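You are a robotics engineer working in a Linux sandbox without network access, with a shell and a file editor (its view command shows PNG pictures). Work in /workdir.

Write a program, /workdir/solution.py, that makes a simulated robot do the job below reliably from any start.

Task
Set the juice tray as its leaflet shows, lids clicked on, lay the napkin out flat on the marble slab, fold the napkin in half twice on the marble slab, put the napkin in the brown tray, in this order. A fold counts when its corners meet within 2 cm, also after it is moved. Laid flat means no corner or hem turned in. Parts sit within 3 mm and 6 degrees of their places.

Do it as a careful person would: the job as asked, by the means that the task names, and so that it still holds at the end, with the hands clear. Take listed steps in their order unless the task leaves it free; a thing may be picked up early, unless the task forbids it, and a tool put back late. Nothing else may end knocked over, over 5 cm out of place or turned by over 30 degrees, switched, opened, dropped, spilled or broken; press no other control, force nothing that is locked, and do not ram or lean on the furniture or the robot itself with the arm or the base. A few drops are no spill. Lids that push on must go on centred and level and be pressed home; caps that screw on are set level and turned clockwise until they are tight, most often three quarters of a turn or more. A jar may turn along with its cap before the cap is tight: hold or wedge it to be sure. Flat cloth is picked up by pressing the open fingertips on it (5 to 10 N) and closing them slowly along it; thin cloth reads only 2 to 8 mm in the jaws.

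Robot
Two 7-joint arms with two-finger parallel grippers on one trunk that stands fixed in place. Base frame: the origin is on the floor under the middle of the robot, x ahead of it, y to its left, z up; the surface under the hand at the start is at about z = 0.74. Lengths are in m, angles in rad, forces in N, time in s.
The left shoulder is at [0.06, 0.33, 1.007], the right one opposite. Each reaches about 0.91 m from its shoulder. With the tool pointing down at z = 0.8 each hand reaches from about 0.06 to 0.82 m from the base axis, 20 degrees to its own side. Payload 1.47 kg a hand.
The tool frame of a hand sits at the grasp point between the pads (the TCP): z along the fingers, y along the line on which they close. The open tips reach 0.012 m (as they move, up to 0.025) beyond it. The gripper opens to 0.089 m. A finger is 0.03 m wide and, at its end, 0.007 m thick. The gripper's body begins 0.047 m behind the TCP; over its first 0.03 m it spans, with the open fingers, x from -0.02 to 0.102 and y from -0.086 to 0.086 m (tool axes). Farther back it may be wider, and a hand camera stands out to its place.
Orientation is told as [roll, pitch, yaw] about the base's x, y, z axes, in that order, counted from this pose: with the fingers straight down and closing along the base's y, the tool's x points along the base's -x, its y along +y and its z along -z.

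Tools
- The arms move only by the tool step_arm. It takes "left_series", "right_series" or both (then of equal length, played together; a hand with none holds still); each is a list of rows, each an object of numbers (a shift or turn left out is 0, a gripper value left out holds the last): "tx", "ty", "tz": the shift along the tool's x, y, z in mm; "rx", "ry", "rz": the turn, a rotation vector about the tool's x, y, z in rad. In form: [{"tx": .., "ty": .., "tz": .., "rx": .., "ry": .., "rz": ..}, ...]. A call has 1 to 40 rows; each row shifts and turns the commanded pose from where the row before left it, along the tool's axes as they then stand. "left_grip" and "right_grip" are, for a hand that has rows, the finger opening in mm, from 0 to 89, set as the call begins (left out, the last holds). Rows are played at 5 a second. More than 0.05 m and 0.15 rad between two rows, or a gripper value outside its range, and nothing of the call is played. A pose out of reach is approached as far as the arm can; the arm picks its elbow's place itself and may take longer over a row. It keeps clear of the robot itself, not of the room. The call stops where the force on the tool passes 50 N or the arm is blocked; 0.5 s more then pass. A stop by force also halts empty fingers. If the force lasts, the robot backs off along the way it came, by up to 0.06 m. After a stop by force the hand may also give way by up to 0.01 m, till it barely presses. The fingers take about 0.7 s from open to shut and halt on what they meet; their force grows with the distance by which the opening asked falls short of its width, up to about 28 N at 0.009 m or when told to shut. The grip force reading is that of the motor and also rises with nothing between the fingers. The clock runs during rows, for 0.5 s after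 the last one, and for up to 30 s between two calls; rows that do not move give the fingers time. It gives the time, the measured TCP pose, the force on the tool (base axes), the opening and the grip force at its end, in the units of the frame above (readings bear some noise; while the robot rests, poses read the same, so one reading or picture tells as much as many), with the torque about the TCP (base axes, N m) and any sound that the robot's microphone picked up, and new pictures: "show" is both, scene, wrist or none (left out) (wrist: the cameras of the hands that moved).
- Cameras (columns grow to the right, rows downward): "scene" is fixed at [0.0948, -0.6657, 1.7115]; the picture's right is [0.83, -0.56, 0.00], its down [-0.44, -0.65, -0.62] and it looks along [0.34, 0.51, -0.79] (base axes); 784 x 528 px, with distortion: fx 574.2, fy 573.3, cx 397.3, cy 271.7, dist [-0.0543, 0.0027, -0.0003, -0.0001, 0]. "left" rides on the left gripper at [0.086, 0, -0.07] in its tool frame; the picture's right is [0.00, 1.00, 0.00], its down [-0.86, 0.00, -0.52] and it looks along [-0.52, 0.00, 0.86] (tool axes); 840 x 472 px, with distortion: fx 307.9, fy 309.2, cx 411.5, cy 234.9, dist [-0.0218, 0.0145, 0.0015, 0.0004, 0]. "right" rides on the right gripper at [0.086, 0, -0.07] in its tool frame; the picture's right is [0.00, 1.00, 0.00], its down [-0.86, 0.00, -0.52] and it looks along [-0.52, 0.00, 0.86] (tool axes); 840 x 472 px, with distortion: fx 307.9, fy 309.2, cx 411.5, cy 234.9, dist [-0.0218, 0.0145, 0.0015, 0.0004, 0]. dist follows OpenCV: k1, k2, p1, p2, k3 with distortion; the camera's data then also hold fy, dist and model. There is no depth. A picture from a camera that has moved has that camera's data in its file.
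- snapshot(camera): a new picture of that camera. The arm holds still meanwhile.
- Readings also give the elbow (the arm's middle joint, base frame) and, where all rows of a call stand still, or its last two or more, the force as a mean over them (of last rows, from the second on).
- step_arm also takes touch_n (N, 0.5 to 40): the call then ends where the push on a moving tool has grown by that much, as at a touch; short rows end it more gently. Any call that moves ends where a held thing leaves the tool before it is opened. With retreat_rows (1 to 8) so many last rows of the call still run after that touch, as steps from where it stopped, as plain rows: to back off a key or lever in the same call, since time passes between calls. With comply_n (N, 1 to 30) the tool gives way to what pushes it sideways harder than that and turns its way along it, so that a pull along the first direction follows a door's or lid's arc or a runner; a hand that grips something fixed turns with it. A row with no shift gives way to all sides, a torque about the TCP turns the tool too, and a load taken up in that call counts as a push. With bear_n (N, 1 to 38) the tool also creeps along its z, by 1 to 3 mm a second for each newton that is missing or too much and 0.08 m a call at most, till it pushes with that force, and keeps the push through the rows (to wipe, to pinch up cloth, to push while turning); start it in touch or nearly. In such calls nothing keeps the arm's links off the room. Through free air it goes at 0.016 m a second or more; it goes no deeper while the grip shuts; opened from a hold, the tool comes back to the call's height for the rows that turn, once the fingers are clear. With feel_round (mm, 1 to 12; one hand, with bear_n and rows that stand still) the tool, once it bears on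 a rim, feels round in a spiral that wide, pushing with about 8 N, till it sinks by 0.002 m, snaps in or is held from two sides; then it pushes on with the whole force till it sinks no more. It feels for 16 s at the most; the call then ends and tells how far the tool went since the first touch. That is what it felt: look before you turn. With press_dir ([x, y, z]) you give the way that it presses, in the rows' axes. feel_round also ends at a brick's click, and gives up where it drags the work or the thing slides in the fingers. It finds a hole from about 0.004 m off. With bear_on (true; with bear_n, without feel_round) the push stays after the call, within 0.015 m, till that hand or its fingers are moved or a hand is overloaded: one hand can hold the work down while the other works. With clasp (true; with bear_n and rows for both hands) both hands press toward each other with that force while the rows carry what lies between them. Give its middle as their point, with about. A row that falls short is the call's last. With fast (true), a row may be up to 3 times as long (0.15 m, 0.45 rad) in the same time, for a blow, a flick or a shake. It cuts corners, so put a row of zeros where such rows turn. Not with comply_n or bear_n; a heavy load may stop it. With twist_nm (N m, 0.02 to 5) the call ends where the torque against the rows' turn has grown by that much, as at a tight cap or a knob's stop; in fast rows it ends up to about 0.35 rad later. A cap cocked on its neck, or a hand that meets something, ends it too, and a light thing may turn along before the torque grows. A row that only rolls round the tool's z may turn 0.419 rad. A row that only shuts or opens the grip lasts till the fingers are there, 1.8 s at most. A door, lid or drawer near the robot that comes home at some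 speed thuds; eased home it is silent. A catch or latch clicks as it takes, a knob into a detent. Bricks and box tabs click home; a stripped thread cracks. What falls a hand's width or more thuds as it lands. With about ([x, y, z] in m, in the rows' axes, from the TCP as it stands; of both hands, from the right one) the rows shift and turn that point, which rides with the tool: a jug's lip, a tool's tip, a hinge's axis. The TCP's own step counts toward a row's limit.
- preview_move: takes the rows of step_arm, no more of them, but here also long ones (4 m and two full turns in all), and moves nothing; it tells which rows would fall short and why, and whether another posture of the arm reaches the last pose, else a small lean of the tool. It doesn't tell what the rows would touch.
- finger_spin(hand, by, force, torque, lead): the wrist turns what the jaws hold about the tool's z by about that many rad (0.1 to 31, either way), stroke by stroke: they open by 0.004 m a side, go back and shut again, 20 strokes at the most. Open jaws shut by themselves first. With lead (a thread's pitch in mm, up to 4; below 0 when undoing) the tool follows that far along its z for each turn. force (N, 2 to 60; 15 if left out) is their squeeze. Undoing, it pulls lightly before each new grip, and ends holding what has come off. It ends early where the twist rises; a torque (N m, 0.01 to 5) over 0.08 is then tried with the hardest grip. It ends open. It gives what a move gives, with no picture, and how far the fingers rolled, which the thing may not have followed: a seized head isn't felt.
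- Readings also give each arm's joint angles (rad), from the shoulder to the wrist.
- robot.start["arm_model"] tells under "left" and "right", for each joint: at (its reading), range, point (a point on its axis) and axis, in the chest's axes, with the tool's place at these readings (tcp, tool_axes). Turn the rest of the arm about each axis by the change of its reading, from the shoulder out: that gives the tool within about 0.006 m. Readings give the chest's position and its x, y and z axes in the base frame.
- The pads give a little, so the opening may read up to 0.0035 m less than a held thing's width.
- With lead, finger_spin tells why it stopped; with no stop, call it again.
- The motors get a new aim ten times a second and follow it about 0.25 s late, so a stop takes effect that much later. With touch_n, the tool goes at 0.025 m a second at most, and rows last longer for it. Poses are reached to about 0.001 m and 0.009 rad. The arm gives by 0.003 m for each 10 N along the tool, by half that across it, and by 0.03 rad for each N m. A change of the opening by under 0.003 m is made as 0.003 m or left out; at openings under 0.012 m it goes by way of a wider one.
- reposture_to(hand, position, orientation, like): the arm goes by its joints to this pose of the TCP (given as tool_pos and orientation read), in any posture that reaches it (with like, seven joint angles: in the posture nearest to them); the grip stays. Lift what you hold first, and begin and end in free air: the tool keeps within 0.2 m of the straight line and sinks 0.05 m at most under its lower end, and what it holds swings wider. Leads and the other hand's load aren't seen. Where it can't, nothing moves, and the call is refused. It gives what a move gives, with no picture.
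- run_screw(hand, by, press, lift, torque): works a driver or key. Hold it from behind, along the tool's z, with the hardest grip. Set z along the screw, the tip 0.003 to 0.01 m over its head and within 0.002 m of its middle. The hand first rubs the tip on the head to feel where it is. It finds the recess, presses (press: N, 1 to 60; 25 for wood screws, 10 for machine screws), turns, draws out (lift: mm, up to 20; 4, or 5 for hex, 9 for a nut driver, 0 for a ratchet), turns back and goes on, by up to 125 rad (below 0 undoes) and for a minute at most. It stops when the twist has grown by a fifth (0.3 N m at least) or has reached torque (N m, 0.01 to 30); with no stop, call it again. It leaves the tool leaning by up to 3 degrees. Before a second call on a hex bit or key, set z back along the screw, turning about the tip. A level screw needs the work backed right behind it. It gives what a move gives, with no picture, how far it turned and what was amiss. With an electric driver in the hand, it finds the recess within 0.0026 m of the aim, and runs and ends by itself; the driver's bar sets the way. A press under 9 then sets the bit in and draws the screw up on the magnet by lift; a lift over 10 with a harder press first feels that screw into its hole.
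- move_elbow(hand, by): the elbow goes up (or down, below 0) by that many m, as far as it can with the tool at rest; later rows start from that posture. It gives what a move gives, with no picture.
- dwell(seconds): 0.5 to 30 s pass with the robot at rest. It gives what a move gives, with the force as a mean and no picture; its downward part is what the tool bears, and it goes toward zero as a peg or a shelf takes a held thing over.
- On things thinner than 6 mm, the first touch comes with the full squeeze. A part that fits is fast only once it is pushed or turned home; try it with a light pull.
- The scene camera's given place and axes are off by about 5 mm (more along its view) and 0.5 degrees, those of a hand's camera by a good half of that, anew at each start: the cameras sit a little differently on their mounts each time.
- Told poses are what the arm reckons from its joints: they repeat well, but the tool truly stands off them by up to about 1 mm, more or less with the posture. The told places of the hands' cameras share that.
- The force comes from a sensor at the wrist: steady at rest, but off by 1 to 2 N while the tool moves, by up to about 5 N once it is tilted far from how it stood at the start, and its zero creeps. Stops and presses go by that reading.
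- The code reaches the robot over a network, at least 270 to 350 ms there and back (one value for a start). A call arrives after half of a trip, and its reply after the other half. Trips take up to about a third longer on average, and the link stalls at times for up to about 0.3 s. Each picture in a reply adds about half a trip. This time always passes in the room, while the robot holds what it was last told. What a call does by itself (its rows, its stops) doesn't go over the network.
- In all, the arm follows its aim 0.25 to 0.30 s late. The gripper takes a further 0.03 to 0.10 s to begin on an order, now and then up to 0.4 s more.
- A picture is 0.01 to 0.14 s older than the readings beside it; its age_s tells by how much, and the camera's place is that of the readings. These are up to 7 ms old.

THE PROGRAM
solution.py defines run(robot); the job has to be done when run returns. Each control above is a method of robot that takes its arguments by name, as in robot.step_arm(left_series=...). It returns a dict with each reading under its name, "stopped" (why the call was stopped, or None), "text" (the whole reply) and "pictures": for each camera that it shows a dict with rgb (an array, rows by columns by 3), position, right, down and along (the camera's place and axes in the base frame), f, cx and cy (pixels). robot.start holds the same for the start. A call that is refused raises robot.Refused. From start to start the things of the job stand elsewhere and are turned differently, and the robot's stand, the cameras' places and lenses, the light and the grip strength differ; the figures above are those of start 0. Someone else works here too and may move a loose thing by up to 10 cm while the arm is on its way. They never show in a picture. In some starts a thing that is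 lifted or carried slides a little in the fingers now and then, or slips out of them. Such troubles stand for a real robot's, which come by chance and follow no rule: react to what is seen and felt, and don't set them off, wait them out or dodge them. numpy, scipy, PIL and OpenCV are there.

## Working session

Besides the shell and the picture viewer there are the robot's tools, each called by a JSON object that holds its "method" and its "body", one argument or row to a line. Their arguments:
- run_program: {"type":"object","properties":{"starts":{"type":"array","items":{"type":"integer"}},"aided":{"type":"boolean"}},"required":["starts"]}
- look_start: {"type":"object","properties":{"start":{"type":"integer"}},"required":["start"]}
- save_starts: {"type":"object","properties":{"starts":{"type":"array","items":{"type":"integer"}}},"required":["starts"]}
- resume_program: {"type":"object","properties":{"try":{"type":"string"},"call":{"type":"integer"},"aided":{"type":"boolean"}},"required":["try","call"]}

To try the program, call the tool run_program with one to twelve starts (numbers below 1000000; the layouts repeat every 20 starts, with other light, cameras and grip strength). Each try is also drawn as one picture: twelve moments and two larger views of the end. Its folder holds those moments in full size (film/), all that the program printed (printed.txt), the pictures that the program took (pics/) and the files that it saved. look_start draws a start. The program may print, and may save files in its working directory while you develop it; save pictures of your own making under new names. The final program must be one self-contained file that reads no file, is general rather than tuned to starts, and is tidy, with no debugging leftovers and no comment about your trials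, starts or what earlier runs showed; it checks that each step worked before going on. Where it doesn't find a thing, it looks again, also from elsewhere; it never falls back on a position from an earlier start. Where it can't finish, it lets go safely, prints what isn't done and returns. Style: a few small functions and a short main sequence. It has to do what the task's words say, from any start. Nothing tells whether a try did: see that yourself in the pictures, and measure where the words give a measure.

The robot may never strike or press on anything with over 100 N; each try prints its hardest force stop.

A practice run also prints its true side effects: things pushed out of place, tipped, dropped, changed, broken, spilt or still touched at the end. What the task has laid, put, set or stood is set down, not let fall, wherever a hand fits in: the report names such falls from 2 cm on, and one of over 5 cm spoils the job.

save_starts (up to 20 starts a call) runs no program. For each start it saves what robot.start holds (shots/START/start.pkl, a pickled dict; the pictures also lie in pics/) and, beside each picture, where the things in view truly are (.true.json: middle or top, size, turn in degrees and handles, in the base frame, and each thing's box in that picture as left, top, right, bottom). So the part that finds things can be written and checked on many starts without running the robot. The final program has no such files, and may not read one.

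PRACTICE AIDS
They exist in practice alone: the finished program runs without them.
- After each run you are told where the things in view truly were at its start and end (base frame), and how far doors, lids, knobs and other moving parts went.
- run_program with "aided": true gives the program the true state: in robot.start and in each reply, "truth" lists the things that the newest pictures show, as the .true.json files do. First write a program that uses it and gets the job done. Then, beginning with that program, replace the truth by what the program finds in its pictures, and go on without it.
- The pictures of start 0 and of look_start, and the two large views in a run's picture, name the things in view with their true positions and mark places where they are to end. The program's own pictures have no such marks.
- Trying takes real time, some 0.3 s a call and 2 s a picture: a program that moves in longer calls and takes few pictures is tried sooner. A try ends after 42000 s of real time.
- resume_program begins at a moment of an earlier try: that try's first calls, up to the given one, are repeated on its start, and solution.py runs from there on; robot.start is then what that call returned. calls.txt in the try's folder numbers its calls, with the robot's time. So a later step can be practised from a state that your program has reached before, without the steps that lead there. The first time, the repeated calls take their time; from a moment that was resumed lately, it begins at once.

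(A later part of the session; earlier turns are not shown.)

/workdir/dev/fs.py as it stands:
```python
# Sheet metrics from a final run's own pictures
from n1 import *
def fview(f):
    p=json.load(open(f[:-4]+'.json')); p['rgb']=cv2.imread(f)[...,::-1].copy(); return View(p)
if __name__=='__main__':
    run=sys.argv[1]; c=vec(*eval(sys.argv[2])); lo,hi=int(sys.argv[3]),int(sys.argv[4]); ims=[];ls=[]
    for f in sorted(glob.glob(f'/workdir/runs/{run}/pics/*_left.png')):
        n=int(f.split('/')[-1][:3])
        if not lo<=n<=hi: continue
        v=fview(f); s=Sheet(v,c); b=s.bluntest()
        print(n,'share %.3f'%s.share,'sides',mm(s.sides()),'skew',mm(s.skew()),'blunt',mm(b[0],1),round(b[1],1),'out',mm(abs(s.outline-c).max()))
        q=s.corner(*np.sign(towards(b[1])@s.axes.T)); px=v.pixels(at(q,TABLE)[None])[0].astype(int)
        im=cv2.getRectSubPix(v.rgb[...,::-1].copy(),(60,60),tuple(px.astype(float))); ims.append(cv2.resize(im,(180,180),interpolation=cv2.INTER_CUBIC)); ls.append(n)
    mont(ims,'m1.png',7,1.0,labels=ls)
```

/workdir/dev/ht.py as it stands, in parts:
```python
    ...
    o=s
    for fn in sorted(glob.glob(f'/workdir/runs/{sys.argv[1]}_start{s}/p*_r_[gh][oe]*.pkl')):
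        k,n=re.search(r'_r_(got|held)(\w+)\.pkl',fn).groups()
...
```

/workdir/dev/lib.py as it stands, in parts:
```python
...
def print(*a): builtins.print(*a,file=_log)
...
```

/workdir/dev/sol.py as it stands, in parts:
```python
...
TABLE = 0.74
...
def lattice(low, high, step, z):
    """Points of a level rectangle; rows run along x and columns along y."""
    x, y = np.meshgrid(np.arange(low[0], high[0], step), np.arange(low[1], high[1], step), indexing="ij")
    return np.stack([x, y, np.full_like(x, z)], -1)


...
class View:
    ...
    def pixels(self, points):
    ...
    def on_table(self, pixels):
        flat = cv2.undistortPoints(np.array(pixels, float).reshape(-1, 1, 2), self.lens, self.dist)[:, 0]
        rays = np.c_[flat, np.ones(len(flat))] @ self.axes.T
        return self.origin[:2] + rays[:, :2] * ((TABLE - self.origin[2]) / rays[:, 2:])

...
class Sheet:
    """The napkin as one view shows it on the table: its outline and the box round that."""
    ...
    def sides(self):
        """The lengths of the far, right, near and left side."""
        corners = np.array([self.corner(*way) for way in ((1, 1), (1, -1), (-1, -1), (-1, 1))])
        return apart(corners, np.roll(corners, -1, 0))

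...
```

{"method": "run_program", "body": {
  "starts": [148,149,150,151,152,153,154,155,156,157,158,159]
}}

```text
start 148: the program ran to its end; ended at 666 s after 345 calls; force stops 0; side effects: none; picture: runs/084_start148/film.png
truly, at the start (base frame, m): white spice shaker middle [0.615, -0.302, 0.767], turned -12.0 degrees; green juice cup middle [0.361, -0.009, 0.782], turned 137.0 degrees; steel straw middle [0.512, -0.303, 0.82], turned -102.0 degrees; orange juice cup middle [0.327, -0.109, 0.782], turned -176.0 degrees; steel straw middle [0.555, -0.312, 0.82], turned -102.0 degrees; green cup lid middle [0.323, -0.262, 0.754], turned 59.0 degrees; orange cup lid middle [0.434, -0.326, 0.754], turned -9.0 degrees; napkin middle [0.651, 0.337, 0.755], its own corners [[0.705, 0.415, 0.751], [0.761, 0.356, 0.741], [0.705, 0.202, 0.741], [0.531, 0.348, 0.741]], 41% lying open; marble slab top [0.465, 0.275, 0.74], turned -90.0 degrees; brown tray top [0.545, -0.035, 0.746], turned -90.0 degrees; black pulp beaker middle [0.355, -0.372, 0.767], turned -90.0 degrees; steel straw holder middle [0.534, -0.308, 0.762], turned -102.0 degrees; green pusher middle [0.52, -0.41, 0.781], turned -90.0 degrees; green froth sieve middle [0.44, -0.405, 0.752], turned -90.0 degrees; brown tray middle [0.545, -0.09, 0.751], turned -90.0 degrees; clear shot beaker middle [0.355, -0.457, 0.767], turned -90.0 degrees
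truly, at the end (base frame, m): white spice shaker middle [0.545, -0.192, 0.773], turned 23.0 degrees; green juice cup middle [0.61, -0.193, 0.788], turned 104.0 degrees; steel straw middle [0.479, -0.193, 0.822], turned -80.0 degrees; orange juice cup middle [0.478, -0.193, 0.788], turned -122.0 degrees; steel straw middle [0.609, -0.193, 0.822], turned -91.0 degrees; green cup lid middle [0.61, -0.193, 0.839], turned 103.0 degrees; orange cup lid middle [0.478, -0.193, 0.839], turned 128.0 degrees; napkin middle [0.543, -0.029, 0.749], its own corners [[0.476, 0.033, 0.748], [0.477, 0.037, 0.747], [0.482, 0.039, 0.747], [0.478, 0.028, 0.749]], 26% lying open; marble slab top [0.465, 0.275, 0.74], turned -90.0 degrees; brown tray top [0.545, -0.035, 0.746], turned -90.0 degrees; clear shot beaker middle [0.355, -0.457, 0.767], turned -90.0 degrees; clear juicing bowl middle [0.38, -0.6, 0.767], turned -90.0 degrees; black pulp beaker middle [0.355, -0.372, 0.767], turned -90.0 degrees; orange shaft seal middle [0.455, -0.485, 0.746], turned -90.0 degrees; green froth sieve middle [0.44, -0.405, 0.752], turned -90.0 degrees; green pusher middle [0.52, -0.41, 0.781], turned -90.0 degrees
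The tray is set and the folded napkin lies in it.

start 149: the program ran to its end; ended at 700 s after 362 calls; force stops 0; side effects: none; picture: runs/084_start149/film.png
truly, at the start (base frame, m): white spice shaker middle [0.299, -0.192, 0.767], turned -48.0 degrees; green juice cup middle [0.357, 0.044, 0.783], turned 18.0 degrees; steel straw middle [0.559, -0.375, 0.82], turned -76.0 degrees; orange juice cup middle [0.331, -0.077, 0.782], turned -60.0 degrees; steel straw middle [0.602, -0.364, 0.82], turned -76.0 degrees; green cup lid middle [0.387, -0.289, 0.754], turned -159.0 degrees; orange cup lid middle [0.374, -0.182, 0.754], turned -102.0 degrees; napkin middle [0.702, 0.231, 0.756], its own corners [[0.776, 0.314, 0.741], [0.8, 0.232, 0.741], [0.72, 0.097, 0.747], [0.593, 0.261, 0.742]], 33% lying open; marble slab top [0.465, 0.225, 0.74], turned -90.0 degrees; brown tray top [0.545, -0.085, 0.746], turned -90.0 degrees; clear juicing bowl middle [0.38, -0.65, 0.767], turned -90.0 degrees; clear shot beaker middle [0.355, -0.507, 0.767], turned -90.0 degrees; orange shaft seal middle [0.455, -0.535, 0.746], turned -90.0 degrees; white wiper cage middle [0.37, -0.805, 0.771], turned -70.0 degrees; black pulp beaker middle [0.355, -0.422, 0.767], turned -90.0 degrees; green froth sieve middle [0.44, -0.455, 0.752], turned -90.0 degrees
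truly, at the end (base frame, m): white spice shaker middle [0.546, -0.242, 0.773], turned -60.0 degrees; green juice cup middle [0.61, -0.242, 0.788], turned -23.0 degrees; steel straw middle [0.477, -0.242, 0.822], turned -89.0 degrees; orange juice cup middle [0.478, -0.242, 0.788], turned -91.0 degrees; steel straw middle [0.609, -0.242, 0.823], turned -63.0 degrees; green cup lid middle [0.61, -0.242, 0.839], turned -21.0 degrees; orange cup lid middle [0.478, -0.242, 0.839], turned 157.0 degrees; napkin middle [0.542, -0.087, 0.749], its own corners [[0.476, -0.021, 0.748], [0.478, -0.023, 0.747], [0.481, -0.022, 0.747], [0.478, -0.023, 0.749]], 27% lying open; marble slab top [0.465, 0.225, 0.74], turned -90.0 degrees; brown tray top [0.545, -0.085, 0.746], turned -90.0 degrees; clear shot beaker middle [0.355, -0.507, 0.767], turned -90.0 degrees; black pulp beaker middle [0.355, -0.422, 0.767], turned -90.0 degrees; clear juicing bowl middle [0.38, -0.65, 0.767], turned -90.0 degrees; green froth sieve middle [0.44, -0.455, 0.752], turned -90.0 degrees; orange shaft seal middle [0.455, -0.535, 0.746], turned -90.0 degrees; green pusher middle [0.52, -0.46, 0.781], turned -90.0 degrees
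The tray is set and the folded napkin lies in it.

start 150: the program ran to its end; ended at 738 s after 368 calls; force stops 0; side effects: none; picture: runs/084_start150/film.png
truly, at the start (base frame, m): white spice shaker middle [0.614, -0.407, 0.767], turned -146.0 degrees; green juice cup middle [0.427, -0.007, 0.783], turned -180.0 degrees; steel straw middle [0.504, -0.43, 0.82], turned -72.0 degrees; orange juice cup middle [0.336, -0.054, 0.782], turned 54.0 degrees; steel straw middle [0.546, -0.416, 0.82], turned -72.0 degrees; green cup lid middle [0.423, -0.333, 0.754], turned -64.0 degrees; orange cup lid middle [0.404, -0.236, 0.754], turned -113.0 degrees; napkin middle [0.723, 0.229, 0.756], its own corners [[0.825, 0.267, 0.741], [0.819, 0.181, 0.742], [0.633, 0.101, 0.769], [0.68, 0.334, 0.741]], 40% lying open; marble slab top [0.515, 0.175, 0.74], turned -90.0 degrees; brown tray top [0.595, -0.135, 0.746], turned -90.0 degrees; clear shot beaker middle [0.405, -0.557, 0.767], turned -90.0 degrees; clear juicing bowl middle [0.43, -0.7, 0.767], turned -90.0 degrees; black pulp beaker middle [0.405, -0.472, 0.767], turned -90.0 degrees; white wiper cage middle [0.42, -0.855, 0.771], turned -70.0 degrees; orange shaft seal middle [0.505, -0.585, 0.746], turned -90.0 degrees; green froth sieve middle [0.49, -0.505, 0.752], turned -90.0 degrees
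truly, at the end (base frame, m): white spice shaker middle [0.596, -0.293, 0.773], turned 167.0 degrees; green juice cup middle [0.66, -0.292, 0.788], turned 143.0 degrees; steel straw middle [0.659, -0.292, 0.823], turned -55.0 degrees; orange juice cup middle [0.528, -0.291, 0.788], turned 13.0 degrees; steel straw middle [0.527, -0.292, 0.823], turned -89.0 degrees; green cup lid middle [0.66, -0.292, 0.839], turned -166.0 degrees; orange cup lid middle [0.528, -0.291, 0.839], turned 139.0 degrees; napkin middle [0.597, -0.138, 0.749], its own corners [[0.531, -0.073, 0.748], [0.53, -0.076, 0.747], [0.533, -0.075, 0.747], [0.533, -0.074, 0.749]], 27% lying open; marble slab top [0.515, 0.175, 0.74], turned -90.0 degrees; brown tray top [0.595, -0.135, 0.746], turned -90.0 degrees; clear shot beaker middle [0.405, -0.557, 0.767], turned -90.0 degrees; black pulp beaker middle [0.405, -0.472, 0.767], turned -90.0 degrees; green froth sieve middle [0.49, -0.505, 0.752], turned -90.0 degrees; green pusher middle [0.57, -0.51, 0.781], turned -90.0 degrees; steel straw holder middle [0.525, -0.423, 0.762], turned -72.0 degrees; red feed hopper middle [0.665, -0.525, 0.76], turned -90.0 degrees
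The tray is set and the folded napkin lies in it.

start 151: the program ran to its end; ended at 706 s after 358 calls; force stops 0; side effects: none; picture: runs/084_start151/film.png
truly, at the start (base frame, m): white spice shaker middle [0.728, -0.39, 0.767], turned -52.0 degrees; green juice cup middle [0.361, -0.05, 0.782], turned -85.0 degrees; steel straw middle [0.497, -0.417, 0.82], turned -94.0 degrees; orange juice cup middle [0.378, -0.154, 0.782], turned 97.0 degrees; steel straw middle [0.541, -0.419, 0.82], turned -94.0 degrees; green cup lid middle [0.378, -0.333, 0.754], turned 15.0 degrees; orange cup lid middle [0.353, -0.236, 0.754], turned 167.0 degrees; napkin middle [0.641, 0.227, 0.759], its own corners [[0.735, 0.262, 0.742], [0.711, 0.163, 0.741], [0.564, 0.111, 0.784], [0.581, 0.319, 0.741]], 38% lying open; marble slab top [0.465, 0.175, 0.74], turned -90.0 degrees; brown tray top [0.545, -0.135, 0.746], turned -90.0 degrees; clear shot beaker middle [0.355, -0.557, 0.767], turned -90.0 degrees; clear juicing bowl middle [0.38, -0.7, 0.767], turned -90.0 degrees; black pulp beaker middle [0.355, -0.472, 0.767], turned -90.0 degrees; orange shaft seal middle [0.455, -0.585, 0.746], turned -90.0 degrees; white wiper cage middle [0.37, -0.855, 0.771], turned -70.0 degrees; green froth sieve middle [0.44, -0.505, 0.752], turned -90.0 degrees
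truly, at the end (base frame, m): white spice shaker middle [0.546, -0.292, 0.773], turned 84.0 degrees; green juice cup middle [0.61, -0.292, 0.788], turned -122.0 degrees; steel straw middle [0.609, -0.292, 0.823], turned -75.0 degrees; orange juice cup middle [0.478, -0.293, 0.788], turned 37.0 degrees; steel straw middle [0.477, -0.292, 0.823], turned -84.0 degrees; green cup lid middle [0.61, -0.292, 0.839], turned 163.0 degrees; orange cup lid middle [0.478, -0.293, 0.839], turned 66.0 degrees; napkin middle [0.545, -0.131, 0.749], its own corners [[0.476, -0.07, 0.748], [0.48, -0.064, 0.747], [0.484, -0.061, 0.747], [0.48, -0.076, 0.75]], 27% lying open; marble slab top [0.465, 0.175, 0.74], turned -90.0 degrees; brown tray top [0.545, -0.135, 0.746], turned -90.0 degrees; clear shot beaker middle [0.355, -0.557, 0.767], turned -90.0 degrees; black pulp beaker middle [0.355, -0.472, 0.767], turned -90.0 degrees; green froth sieve middle [0.44, -0.505, 0.752], turned -90.0 degrees; orange shaft seal middle [0.455, -0.585, 0.746], turned -90.0 degrees; green pusher middle [0.52, -0.51, 0.781], turned -90.0 degrees; clear juicing bowl middle [0.38, -0.7, 0.767], turned -90.0 degrees
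The tray is set and the folded napkin lies in it.

start 152: the program ran to its end; ended at 725 s after 356 calls; force stops 0; side effects: none; picture: runs/084_start152/film.png
truly, at the start (base frame, m): white spice shaker middle [0.356, -0.357, 0.767], turned -60.0 degrees; green juice cup middle [0.335, 0.039, 0.783], turned 72.0 degrees; steel straw middle [0.445, -0.33, 0.82], turned -114.0 degrees; orange juice cup middle [0.334, -0.077, 0.782], turned -90.0 degrees; steel straw middle [0.486, -0.348, 0.82], turned -114.0 degrees; green cup lid middle [0.354, -0.274, 0.754], turned -89.0 degrees; orange cup lid middle [0.33, -0.191, 0.754], turned -11.0 degrees; napkin middle [0.638, 0.246, 0.759], its own corners [[0.727, 0.285, 0.742], [0.708, 0.188, 0.741], [0.585, 0.112, 0.763], [0.561, 0.339, 0.741]], 39% lying open; marble slab top [0.465, 0.225, 0.74], turned -90.0 degrees; brown tray top [0.515, -0.064, 0.746], turned -89.0 degrees; brown tray middle [0.516, -0.119, 0.751], turned -89.0 degrees; steel straw holder middle [0.466, -0.339, 0.762], turned -114.0 degrees; black pulp beaker middle [0.355, -0.422, 0.767], turned -90.0 degrees; leaflet middle [0.774, -0.155, 0.873], turned -86.0 degrees; green pusher middle [0.52, -0.46, 0.781], turned -90.0 degrees; green froth sieve middle [0.44, -0.455, 0.752], turned -90.0 degrees
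truly, at the end (base frame, m): white spice shaker middle [0.518, -0.222, 0.773], turned 33.0 degrees; green juice cup middle [0.582, -0.22, 0.788], turned 32.0 degrees; steel straw middle [0.582, -0.221, 0.823], turned -104.0 degrees; orange juice cup middle [0.452, -0.222, 0.788], turned -119.0 degrees; steel straw middle [0.451, -0.222, 0.823], turned -90.0 degrees; green cup lid middle [0.582, -0.22, 0.839], turned 32.0 degrees; orange cup lid middle [0.452, -0.222, 0.839], turned -128.0 degrees; napkin middle [0.511, -0.064, 0.749], its own corners [[0.445, 0.001, 0.748], [0.447, 0.002, 0.747], [0.451, 0.003, 0.747], [0.446, -0.004, 0.749]], 28% lying open; marble slab top [0.465, 0.225, 0.74], turned -90.0 degrees; brown tray top [0.515, -0.064, 0.746], turned -89.0 degrees; clear shot beaker middle [0.355, -0.507, 0.767], turned -90.0 degrees; black pulp beaker middle [0.355, -0.422, 0.767], turned -90.0 degrees; clear juicing bowl middle [0.38, -0.65, 0.767], turned -90.0 degrees; green froth sieve middle [0.44, -0.455, 0.752], turned -90.0 degrees; orange shaft seal middle [0.455, -0.535, 0.746], turned -90.0 degrees; green pusher middle [0.52, -0.46, 0.781], turned -90.0 degrees
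The tray is set and the folded napkin lies in it.

start 153: the program ran to its end; ended at 696 s after 360 calls; force stops 0; side effects: none; picture: runs/084_start153/film.png
truly, at the start (base frame, m): white spice shaker middle [0.44, -0.41, 0.767], turned -24.0 degrees; green juice cup middle [0.353, -0.019, 0.783], turned 37.0 degrees; steel straw middle [0.563, -0.398, 0.82], turned -103.0 degrees; orange juice cup middle [0.343, -0.107, 0.782], turned -97.0 degrees; steel straw middle [0.606, -0.408, 0.82], turned -103.0 degrees; green cup lid middle [0.344, -0.377, 0.754], turned -13.0 degrees; orange cup lid middle [0.351, -0.26, 0.754], turned -86.0 degrees; napkin middle [0.664, 0.198, 0.757], its own corners [[0.756, 0.261, 0.744], [0.77, 0.177, 0.747], [0.667, 0.066, 0.777], [0.562, 0.25, 0.741]], 37% lying open; marble slab top [0.465, 0.175, 0.74], turned -90.0 degrees; brown tray top [0.545, -0.135, 0.746], turned -90.0 degrees; black pulp beaker middle [0.355, -0.472, 0.767], turned -90.0 degrees; green pusher middle [0.52, -0.51, 0.781], turned -90.0 degrees; steel straw holder middle [0.585, -0.403, 0.762], turned -103.0 degrees; green froth sieve middle [0.44, -0.505, 0.752], turned -90.0 degrees; brown tray middle [0.545, -0.19, 0.751], turned -90.0 degrees; clear shot beaker middle [0.355, -0.557, 0.767], turned -90.0 degrees
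truly, at the end (base frame, m): white spice shaker middle [0.546, -0.292, 0.773], turned -160.0 degrees; green juice cup middle [0.61, -0.292, 0.788], turned -6.0 degrees; steel straw middle [0.477, -0.293, 0.822], turned -67.0 degrees; orange juice cup middle [0.478, -0.293, 0.788], turned -143.0 degrees; green cup lid middle [0.61, -0.292, 0.839], turned 67.0 degrees; orange cup lid middle [0.478, -0.293, 0.839], turned -174.0 degrees; napkin middle [0.541, -0.135, 0.749], its own corners [[0.476, -0.068, 0.748], [0.474, -0.072, 0.747], [0.477, -0.07, 0.747], [0.477, -0.074, 0.752]], 26% lying open; marble slab top [0.465, 0.175, 0.74], turned -90.0 degrees; brown tray top [0.545, -0.135, 0.746], turned -90.0 degrees; clear shot beaker middle [0.355, -0.557, 0.767], turned -90.0 degrees; black pulp beaker middle [0.355, -0.472, 0.767], turned -90.0 degrees; green froth sieve middle [0.44, -0.505, 0.752], turned -90.0 degrees; orange shaft seal middle [0.455, -0.585, 0.746], turned -90.0 degrees; green pusher middle [0.52, -0.51, 0.781], turned -90.0 degrees; clear juicing bowl middle [0.38, -0.7, 0.767], turned -90.0 degrees; red feed hopper middle [0.615, -0.525, 0.76], turned -90.0 degrees
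The tray is set and the folded napkin lies in it.

start 154: the program ran to its end; ended at 726 s after 372 calls; force stops 0; side effects: none; picture: runs/084_start154/film.png
truly, at the start (base frame, m): white spice shaker middle [0.311, -0.286, 0.767], turned 95.0 degrees; green juice cup middle [0.276, 0.044, 0.782], turned 133.0 degrees; steel straw middle [0.489, -0.339, 0.82], turned -71.0 degrees; orange juice cup middle [0.262, -0.05, 0.782], turned -130.0 degrees; steel straw middle [0.531, -0.325, 0.82], turned -71.0 degrees; green cup lid middle [0.217, -0.261, 0.754], turned -123.0 degrees; orange cup lid middle [0.267, -0.149, 0.754], turned -83.0 degrees; napkin middle [0.585, 0.291, 0.755], its own corners [[0.648, 0.351, 0.779], [0.697, 0.286, 0.741], [0.615, 0.174, 0.766], [0.469, 0.331, 0.741]], 41% lying open; marble slab top [0.365, 0.275, 0.74], turned -90.0 degrees; brown tray top [0.445, -0.035, 0.746], turned -90.0 degrees; brown tray middle [0.445, -0.09, 0.751], turned -90.0 degrees; leaflet middle [0.723, -0.054, 0.873], turned -81.0 degrees; steel straw holder middle [0.51, -0.332, 0.762], turned -71.0 degrees; green pusher middle [0.42, -0.41, 0.781], turned -90.0 degrees; black pulp beaker middle [0.255, -0.372, 0.767], turned -90.0 degrees; green froth sieve middle [0.34, -0.405, 0.752], turned -90.0 degrees
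truly, at the end (base frame, m): white spice shaker middle [0.445, -0.192, 0.773], turned 0.0 degrees; green juice cup middle [0.51, -0.193, 0.788], turned 90.0 degrees; steel straw middle [0.377, -0.193, 0.823], turned -74.0 degrees; orange juice cup middle [0.378, -0.193, 0.788], turned 178.0 degrees; steel straw middle [0.509, -0.193, 0.823], turned 166.0 degrees; green cup lid middle [0.51, -0.193, 0.839], turned -149.0 degrees; orange cup lid middle [0.378, -0.193, 0.839], turned 164.0 degrees; napkin middle [0.441, -0.034, 0.749], its own corners [[0.378, 0.033, 0.748], [0.376, 0.031, 0.747], [0.379, 0.033, 0.747], [0.378, 0.028, 0.749]], 26% lying open; marble slab top [0.365, 0.275, 0.74], turned -90.0 degrees; brown tray top [0.445, -0.035, 0.746], turned -90.0 degrees; clear juicing bowl middle [0.28, -0.6, 0.767], turned -90.0 degrees; clear shot beaker middle [0.255, -0.457, 0.767], turned -90.0 degrees; orange shaft seal middle [0.355, -0.485, 0.746], turned -90.0 degrees; green pusher middle [0.42, -0.41, 0.781], turned -90.0 degrees; green froth sieve middle [0.34, -0.405, 0.752], turned -90.0 degrees; red juicer base middle [0.465, -0.635, 0.805], turned -90.0 degrees
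The tray is set and the folded napkin lies in it.

start 155: the program ran to its end; ended at 754 s after 363 calls; force stops 0; side effects: none; picture: runs/084_start155/film.png
truly, at the start (base frame, m): white spice shaker middle [0.505, -0.441, 0.767], turned 113.0 degrees; green juice cup middle [0.383, -0.034, 0.782], turned -99.0 degrees; steel straw middle [0.601, -0.429, 0.82], turned -82.0 degrees; orange juice cup middle [0.399, -0.115, 0.782], turned 3.0 degrees; steel straw middle [0.645, -0.423, 0.82], turned -82.0 degrees; green cup lid middle [0.423, -0.346, 0.754], turned -79.0 degrees; orange cup lid middle [0.414, -0.206, 0.754], turned 169.0 degrees; napkin middle [0.783, 0.226, 0.756], its own corners [[0.875, 0.277, 0.749], [0.891, 0.218, 0.754], [0.746, 0.089, 0.783], [0.693, 0.288, 0.741]], 38% lying open; marble slab top [0.515, 0.175, 0.74], turned -90.0 degrees; brown tray top [0.595, -0.135, 0.746], turned -90.0 degrees; clear shot beaker middle [0.405, -0.557, 0.767], turned -90.0 degrees; clear juicing bowl middle [0.43, -0.7, 0.767], turned -90.0 degrees; black pulp beaker middle [0.405, -0.472, 0.767], turned -90.0 degrees; white wiper cage middle [0.42, -0.855, 0.771], turned -70.0 degrees; orange shaft seal middle [0.505, -0.585, 0.746], turned -90.0 degrees; green froth sieve middle [0.49, -0.505, 0.752], turned -90.0 degrees
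truly, at the end (base frame, m): white spice shaker middle [0.594, -0.293, 0.773], turned -170.0 degrees; green juice cup middle [0.66, -0.293, 0.788], turned -137.0 degrees; steel straw middle [0.528, -0.292, 0.822], turned -90.0 degrees; orange juice cup middle [0.528, -0.291, 0.788], turned -101.0 degrees; steel straw middle [0.66, -0.293, 0.822], turned -71.0 degrees; green cup lid middle [0.66, -0.293, 0.839], turned 53.0 degrees; orange cup lid middle [0.528, -0.291, 0.839], turned 86.0 degrees; napkin middle [0.598, -0.133, 0.749], its own corners [[0.529, -0.07, 0.748], [0.536, -0.066, 0.747], [0.539, -0.065, 0.747], [0.533, -0.075, 0.751]], 27% lying open; marble slab top [0.515, 0.175, 0.74], turned -90.0 degrees; brown tray top [0.595, -0.135, 0.746], turned -90.0 degrees; clear shot beaker middle [0.405, -0.557, 0.767], turned -90.0 degrees; black pulp beaker middle [0.405, -0.472, 0.767], turned -90.0 degrees; green froth sieve middle [0.49, -0.505, 0.752], turned -90.0 degrees; orange shaft seal middle [0.505, -0.585, 0.746], turned -90.0 degrees; clear juicing bowl middle [0.43, -0.7, 0.767], turned -90.0 degrees; green pusher middle [0.57, -0.51, 0.781], turned -90.0 degrees
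The tray is set and the folded napkin lies in it.

start 156: the program ran to its end; ended at 736 s after 369 calls; force stops 0; side effects: none; picture: runs/084_start156/film.png
truly, at the start (base frame, m): white spice shaker middle [0.44, -0.212, 0.767], turned -19.0 degrees; green juice cup middle [0.398, 0.044, 0.783], turned -109.0 degrees; steel straw middle [0.576, -0.383, 0.82], turned -86.0 degrees; orange juice cup middle [0.415, -0.127, 0.782], turned -101.0 degrees; steel straw middle [0.62, -0.38, 0.82], turned -86.0 degrees; green cup lid middle [0.423, -0.334, 0.754], turned -159.0 degrees; orange cup lid middle [0.371, -0.208, 0.754], turned -172.0 degrees; napkin middle [0.693, 0.266, 0.758], its own corners [[0.789, 0.308, 0.741], [0.781, 0.22, 0.744], [0.692, 0.14, 0.769], [0.598, 0.315, 0.741]], 34% lying open; marble slab top [0.515, 0.225, 0.74], turned -90.0 degrees; brown tray top [0.595, -0.085, 0.746], turned -90.0 degrees; brown tray middle [0.595, -0.14, 0.751], turned -90.0 degrees; steel straw holder middle [0.598, -0.382, 0.762], turned -86.0 degrees; green pusher middle [0.57, -0.46, 0.781], turned -90.0 degrees; green froth sieve middle [0.49, -0.455, 0.752], turned -90.0 degrees; black pulp beaker middle [0.405, -0.422, 0.767], turned -90.0 degrees; red feed hopper middle [0.665, -0.475, 0.76], turned -90.0 degrees
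truly, at the end (base frame, m): white spice shaker middle [0.595, -0.242, 0.773], turned 1.0 degrees; green juice cup middle [0.66, -0.242, 0.788], turned -149.0 degrees; steel straw middle [0.527, -0.242, 0.822], turned -85.0 degrees; orange juice cup middle [0.528, -0.242, 0.788], turned -120.0 degrees; steel straw middle [0.659, -0.242, 0.823], turned -72.0 degrees; green cup lid middle [0.66, -0.242, 0.839], turned -32.0 degrees; orange cup lid middle [0.528, -0.242, 0.839], turned 135.0 degrees; napkin middle [0.595, -0.084, 0.749], its own corners [[0.528, -0.02, 0.748], [0.528, -0.023, 0.747], [0.53, -0.019, 0.747], [0.53, -0.024, 0.75]], 27% lying open; marble slab top [0.515, 0.225, 0.74], turned -90.0 degrees; brown tray top [0.595, -0.085, 0.746], turned -90.0 degrees; clear shot beaker middle [0.405, -0.507, 0.767], turned -90.0 degrees; black pulp beaker middle [0.405, -0.422, 0.767], turned -90.0 degrees; clear juicing bowl middle [0.43, -0.65, 0.767], turned -90.0 degrees; green froth sieve middle [0.49, -0.455, 0.752], turned -90.0 degrees; orange shaft seal middle [0.505, -0.535, 0.746], turned -90.0 degrees; green pusher middle [0.57, -0.46, 0.781], turned -90.0 degrees
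The tray is set and the folded napkin lies in it.

start 157: the program ran to its end; ended at 683 s after 347 calls; force stops 0; side effects: none; picture: runs/084_start157/film.png
truly, at the start (base frame, m): white spice shaker middle [0.563, -0.33, 0.767], turned 88.0 degrees; green juice cup middle [0.329, 0.016, 0.782], turned 157.0 degrees; steel straw middle [0.421, -0.375, 0.82], turned -96.0 degrees; orange juice cup middle [0.291, -0.068, 0.782], turned -90.0 degrees; steel straw middle [0.465, -0.38, 0.82], turned -96.0 degrees; green cup lid middle [0.28, -0.319, 0.754], turned -127.0 degrees; orange cup lid middle [0.292, -0.17, 0.754], turned -81.0 degrees; napkin middle [0.57, 0.245, 0.76], its own corners [[0.656, 0.278, 0.747], [0.656, 0.194, 0.741], [0.536, 0.118, 0.786], [0.477, 0.325, 0.741]], 39% lying open; marble slab top [0.415, 0.225, 0.74], turned -90.0 degrees; brown tray top [0.495, -0.085, 0.746], turned -90.0 degrees; steel straw holder middle [0.443, -0.378, 0.762], turned -96.0 degrees; brown tray middle [0.495, -0.14, 0.751], turned -90.0 degrees; green pusher middle [0.47, -0.46, 0.781], turned -90.0 degrees; green froth sieve middle [0.39, -0.455, 0.752], turned -90.0 degrees; red feed hopper middle [0.565, -0.475, 0.76], turned -90.0 degrees; black pulp beaker middle [0.305, -0.422, 0.767], turned -90.0 degrees
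truly, at the end (base frame, m): white spice shaker middle [0.495, -0.242, 0.773], turned 63.0 degrees; green juice cup middle [0.56, -0.242, 0.788], turned 118.0 degrees; steel straw middle [0.429, -0.241, 0.822], turned -91.0 degrees; orange juice cup middle [0.43, -0.241, 0.788], turned -130.0 degrees; steel straw middle [0.559, -0.242, 0.822], turned -79.0 degrees; green cup lid middle [0.56, -0.242, 0.839], turned -134.0 degrees; orange cup lid middle [0.43, -0.241, 0.839], turned -131.0 degrees; napkin middle [0.497, -0.084, 0.749], its own corners [[0.428, -0.019, 0.748], [0.435, -0.019, 0.747], [0.438, -0.017, 0.747], [0.43, -0.023, 0.749]], 27% lying open; marble slab top [0.415, 0.225, 0.74], turned -90.0 degrees; brown tray top [0.495, -0.085, 0.746], turned -90.0 degrees; clear shot beaker middle [0.305, -0.507, 0.767], turned -90.0 degrees; black pulp beaker middle [0.305, -0.422, 0.767], turned -90.0 degrees; green froth sieve middle [0.39, -0.455, 0.752], turned -90.0 degrees; orange shaft seal middle [0.405, -0.535, 0.746], turned -90.0 degrees; green pusher middle [0.47, -0.46, 0.781], turned -90.0 degrees; clear juicing bowl middle [0.33, -0.65, 0.767], turned -90.0 degrees
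The tray is set and the folded napkin lies in it.

start 158: the program ran to its end; ended at 723 s after 358 calls; force stops 0; side effects: none; picture: runs/084_start158/film.png
truly, at the start (base frame, m): white spice shaker middle [0.394, -0.34, 0.767], turned -109.0 degrees; green juice cup middle [0.386, -0.02, 0.782], turned -177.0 degrees; steel straw middle [0.623, -0.357, 0.82], turned -74.0 degrees; orange juice cup middle [0.323, -0.103, 0.782], turned -36.0 degrees; steel straw middle [0.665, -0.344, 0.82], turned -74.0 degrees; green cup lid middle [0.37, -0.275, 0.754], turned -92.0 degrees; orange cup lid middle [0.38, -0.187, 0.754], turned -86.0 degrees; napkin middle [0.673, 0.25, 0.756], its own corners [[0.755, 0.307, 0.764], [0.781, 0.234, 0.741], [0.701, 0.109, 0.746], [0.562, 0.29, 0.741]], 39% lying open; marble slab top [0.465, 0.225, 0.74], turned -90.0 degrees; brown tray top [0.545, -0.085, 0.746], turned -90.0 degrees; clear juicing bowl middle [0.38, -0.65, 0.767], turned -90.0 degrees; clear shot beaker middle [0.355, -0.507, 0.767], turned -90.0 degrees; white wiper cage middle [0.37, -0.805, 0.771], turned -70.0 degrees; orange shaft seal middle [0.455, -0.535, 0.746], turned -90.0 degrees; black pulp beaker middle [0.355, -0.422, 0.767], turned -90.0 degrees; green froth sieve middle [0.44, -0.455, 0.752], turned -90.0 degrees
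truly, at the end (base frame, m): white spice shaker middle [0.545, -0.243, 0.773], turned -149.0 degrees; green juice cup middle [0.61, -0.241, 0.788], turned 149.0 degrees; steel straw middle [0.477, -0.241, 0.822], turned -59.0 degrees; orange juice cup middle [0.478, -0.241, 0.788], turned -65.0 degrees; steel straw middle [0.609, -0.242, 0.823], turned -61.0 degrees; green cup lid middle [0.61, -0.241, 0.839], turned 71.0 degrees; orange cup lid middle [0.478, -0.241, 0.839], turned -166.0 degrees; napkin middle [0.544, -0.087, 0.75], its own corners [[0.478, -0.021, 0.748], [0.478, -0.024, 0.747], [0.481, -0.022, 0.747], [0.482, -0.025, 0.749]], 26% lying open; marble slab top [0.465, 0.225, 0.74], turned -90.0 degrees; brown tray top [0.545, -0.085, 0.746], turned -90.0 degrees; clear shot beaker middle [0.355, -0.507, 0.767], turned -90.0 degrees; black pulp beaker middle [0.355, -0.422, 0.767], turned -90.0 degrees; clear juicing bowl middle [0.38, -0.65, 0.767], turned -90.0 degrees; green froth sieve middle [0.44, -0.455, 0.752], turned -90.0 degrees; orange shaft seal middle [0.455, -0.535, 0.746], turned -90.0 degrees; green pusher middle [0.52, -0.46, 0.781], turned -90.0 degrees
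The tray is set and the folded napkin lies in it.

start 159: the program ran to its end; ended at 728 s after 356 calls; force stops 0; side effects: none; picture: runs/084_start159/film.png
truly, at the start (base frame, m): white spice shaker middle [0.657, -0.392, 0.767], turned 47.0 degrees; green juice cup middle [0.288, 0.044, 0.783], turned 173.0 degrees; steel straw middle [0.436, -0.344, 0.82], turned -123.0 degrees; orange juice cup middle [0.318, -0.083, 0.782], turned -126.0 degrees; steel straw middle [0.473, -0.368, 0.82], turned -123.0 degrees; green cup lid middle [0.315, -0.275, 0.754], turned -97.0 degrees; orange cup lid middle [0.285, -0.178, 0.754], turned -14.0 degrees; napkin middle [0.655, 0.256, 0.756], its own corners [[0.75, 0.292, 0.743], [0.753, 0.236, 0.743], [0.624, 0.116, 0.779], [0.561, 0.333, 0.741]], 39% lying open; marble slab top [0.415, 0.225, 0.74], turned -90.0 degrees; brown tray top [0.495, -0.085, 0.746], turned -90.0 degrees; brown tray middle [0.495, -0.14, 0.751], turned -90.0 degrees; steel straw holder middle [0.455, -0.356, 0.762], turned -123.0 degrees; black pulp beaker middle [0.305, -0.422, 0.767], turned -90.0 degrees; green pusher middle [0.47, -0.46, 0.781], turned -90.0 degrees; green froth sieve middle [0.39, -0.455, 0.752], turned -90.0 degrees; leaflet middle [0.758, -0.136, 0.873], turned -92.0 degrees
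truly, at the end (base frame, m): white spice shaker middle [0.495, -0.242, 0.773], turned -132.0 degrees; green juice cup middle [0.561, -0.242, 0.788], turned 124.0 degrees; steel straw middle [0.56, -0.243, 0.822], turned -103.0 degrees; orange juice cup middle [0.428, -0.242, 0.788], turned 148.0 degrees; steel straw middle [0.427, -0.242, 0.822], turned -135.0 degrees; green cup lid middle [0.561, -0.242, 0.839], turned -1.0 degrees; orange cup lid middle [0.428, -0.242, 0.839], turned -95.0 degrees; napkin middle [0.497, -0.08, 0.749], its own corners [[0.428, -0.018, 0.748], [0.431, -0.016, 0.747], [0.432, -0.014, 0.747], [0.433, -0.022, 0.75]], 26% lying open; marble slab top [0.415, 0.225, 0.74], turned -90.0 degrees; brown tray top [0.495, -0.085, 0.746], turned -90.0 degrees; clear shot beaker middle [0.305, -0.507, 0.767], turned -90.0 degrees; black pulp beaker middle [0.305, -0.422, 0.767], turned -90.0 degrees; green froth sieve middle [0.39, -0.455, 0.752], turned -90.0 degrees; orange shaft seal middle [0.405, -0.535, 0.746], turned -90.0 degrees; green pusher middle [0.47, -0.46, 0.781], turned -90.0 degrees; clear juicing bowl middle [0.33, -0.65, 0.767], turned -90.0 degrees
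The tray is set and the folded napkin lies in it.
```

```bash
cd /workdir/dev; cat > ck.py <<'E'
from fs import *
def crop(v,c,half,n=200):
    pts=lattice(c-half,c+half,2*half/n,TABLE+0.002); return np.clip(cv2.remap(v.rgb,v.pixels(pts),None,cv2.INTER_LINEAR)[::-1,::-1,::-1]*1.25,0,255).astype(np.uint8)[:n,:n].copy()
ims=[];ls=[]
for s in sys.argv[2:]:
    d=f'/workdir/runs/{sys.argv[1]}_start{s}'; L=[]
    for f in sorted(glob.glob(d+'/pics/*_left.png'))[6:]:
        v=fview(f); sh=Sheet(v,v.on_table([[411,200]])[0]); L.append((v,sh))
    k=max(i for i,(v,sh) in enumerate(L) if sh.share>0.9); c=L[k][1].middle
    pk=[i for i in range(k,len(L)) if L[i][1].share<0.32][0]
    fs=sorted(glob.glob(d+'/pics/*.png')); v=fview(fs[-4]); t=Sheet(v,v.on_table([[411,170]])[0])
    ims+=[crop(L[k][0],c,0.2),crop(L[k+1][0],c,0.2),crop(L[pk][0],c,0.2),crop(v,t.middle,0.13),cv2.resize(cv2.imread(fs[-2])[0:280,130:690],(400,200),interpolation=cv2.INTER_AREA)]
    print(s,'flat',mm(L[k][1].sides()),'strip',mm(L[k+1][1].size),'packet',mm(L[pk][1].size),'tray',mm(t.size))
    cv2.putText(ims[-5],s,(3,16),0,0.6,(0,0,255),2)
cv2.imwrite('m1.png',np.vstack([np.hstack(ims[i:i+5]) for i in range(0,len(ims),5)]))
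E
python ck.py 084 148 149 150 151 152 153 && cp m1.png m2.png && python ck.py 084 154 155 156 157 158 159
```

```text
Traceback (most recent call last):
  File "/workdir/dev/ck.py", line 13, in <module>
    print(s,'flat',mm(L[k][1].sides()),'strip',mm(L[k+1][1].size),'packet',mm(L[pk][1].size),'tray',mm(t.size))
                   ^^
NameError: name 'mm' is not defined
```

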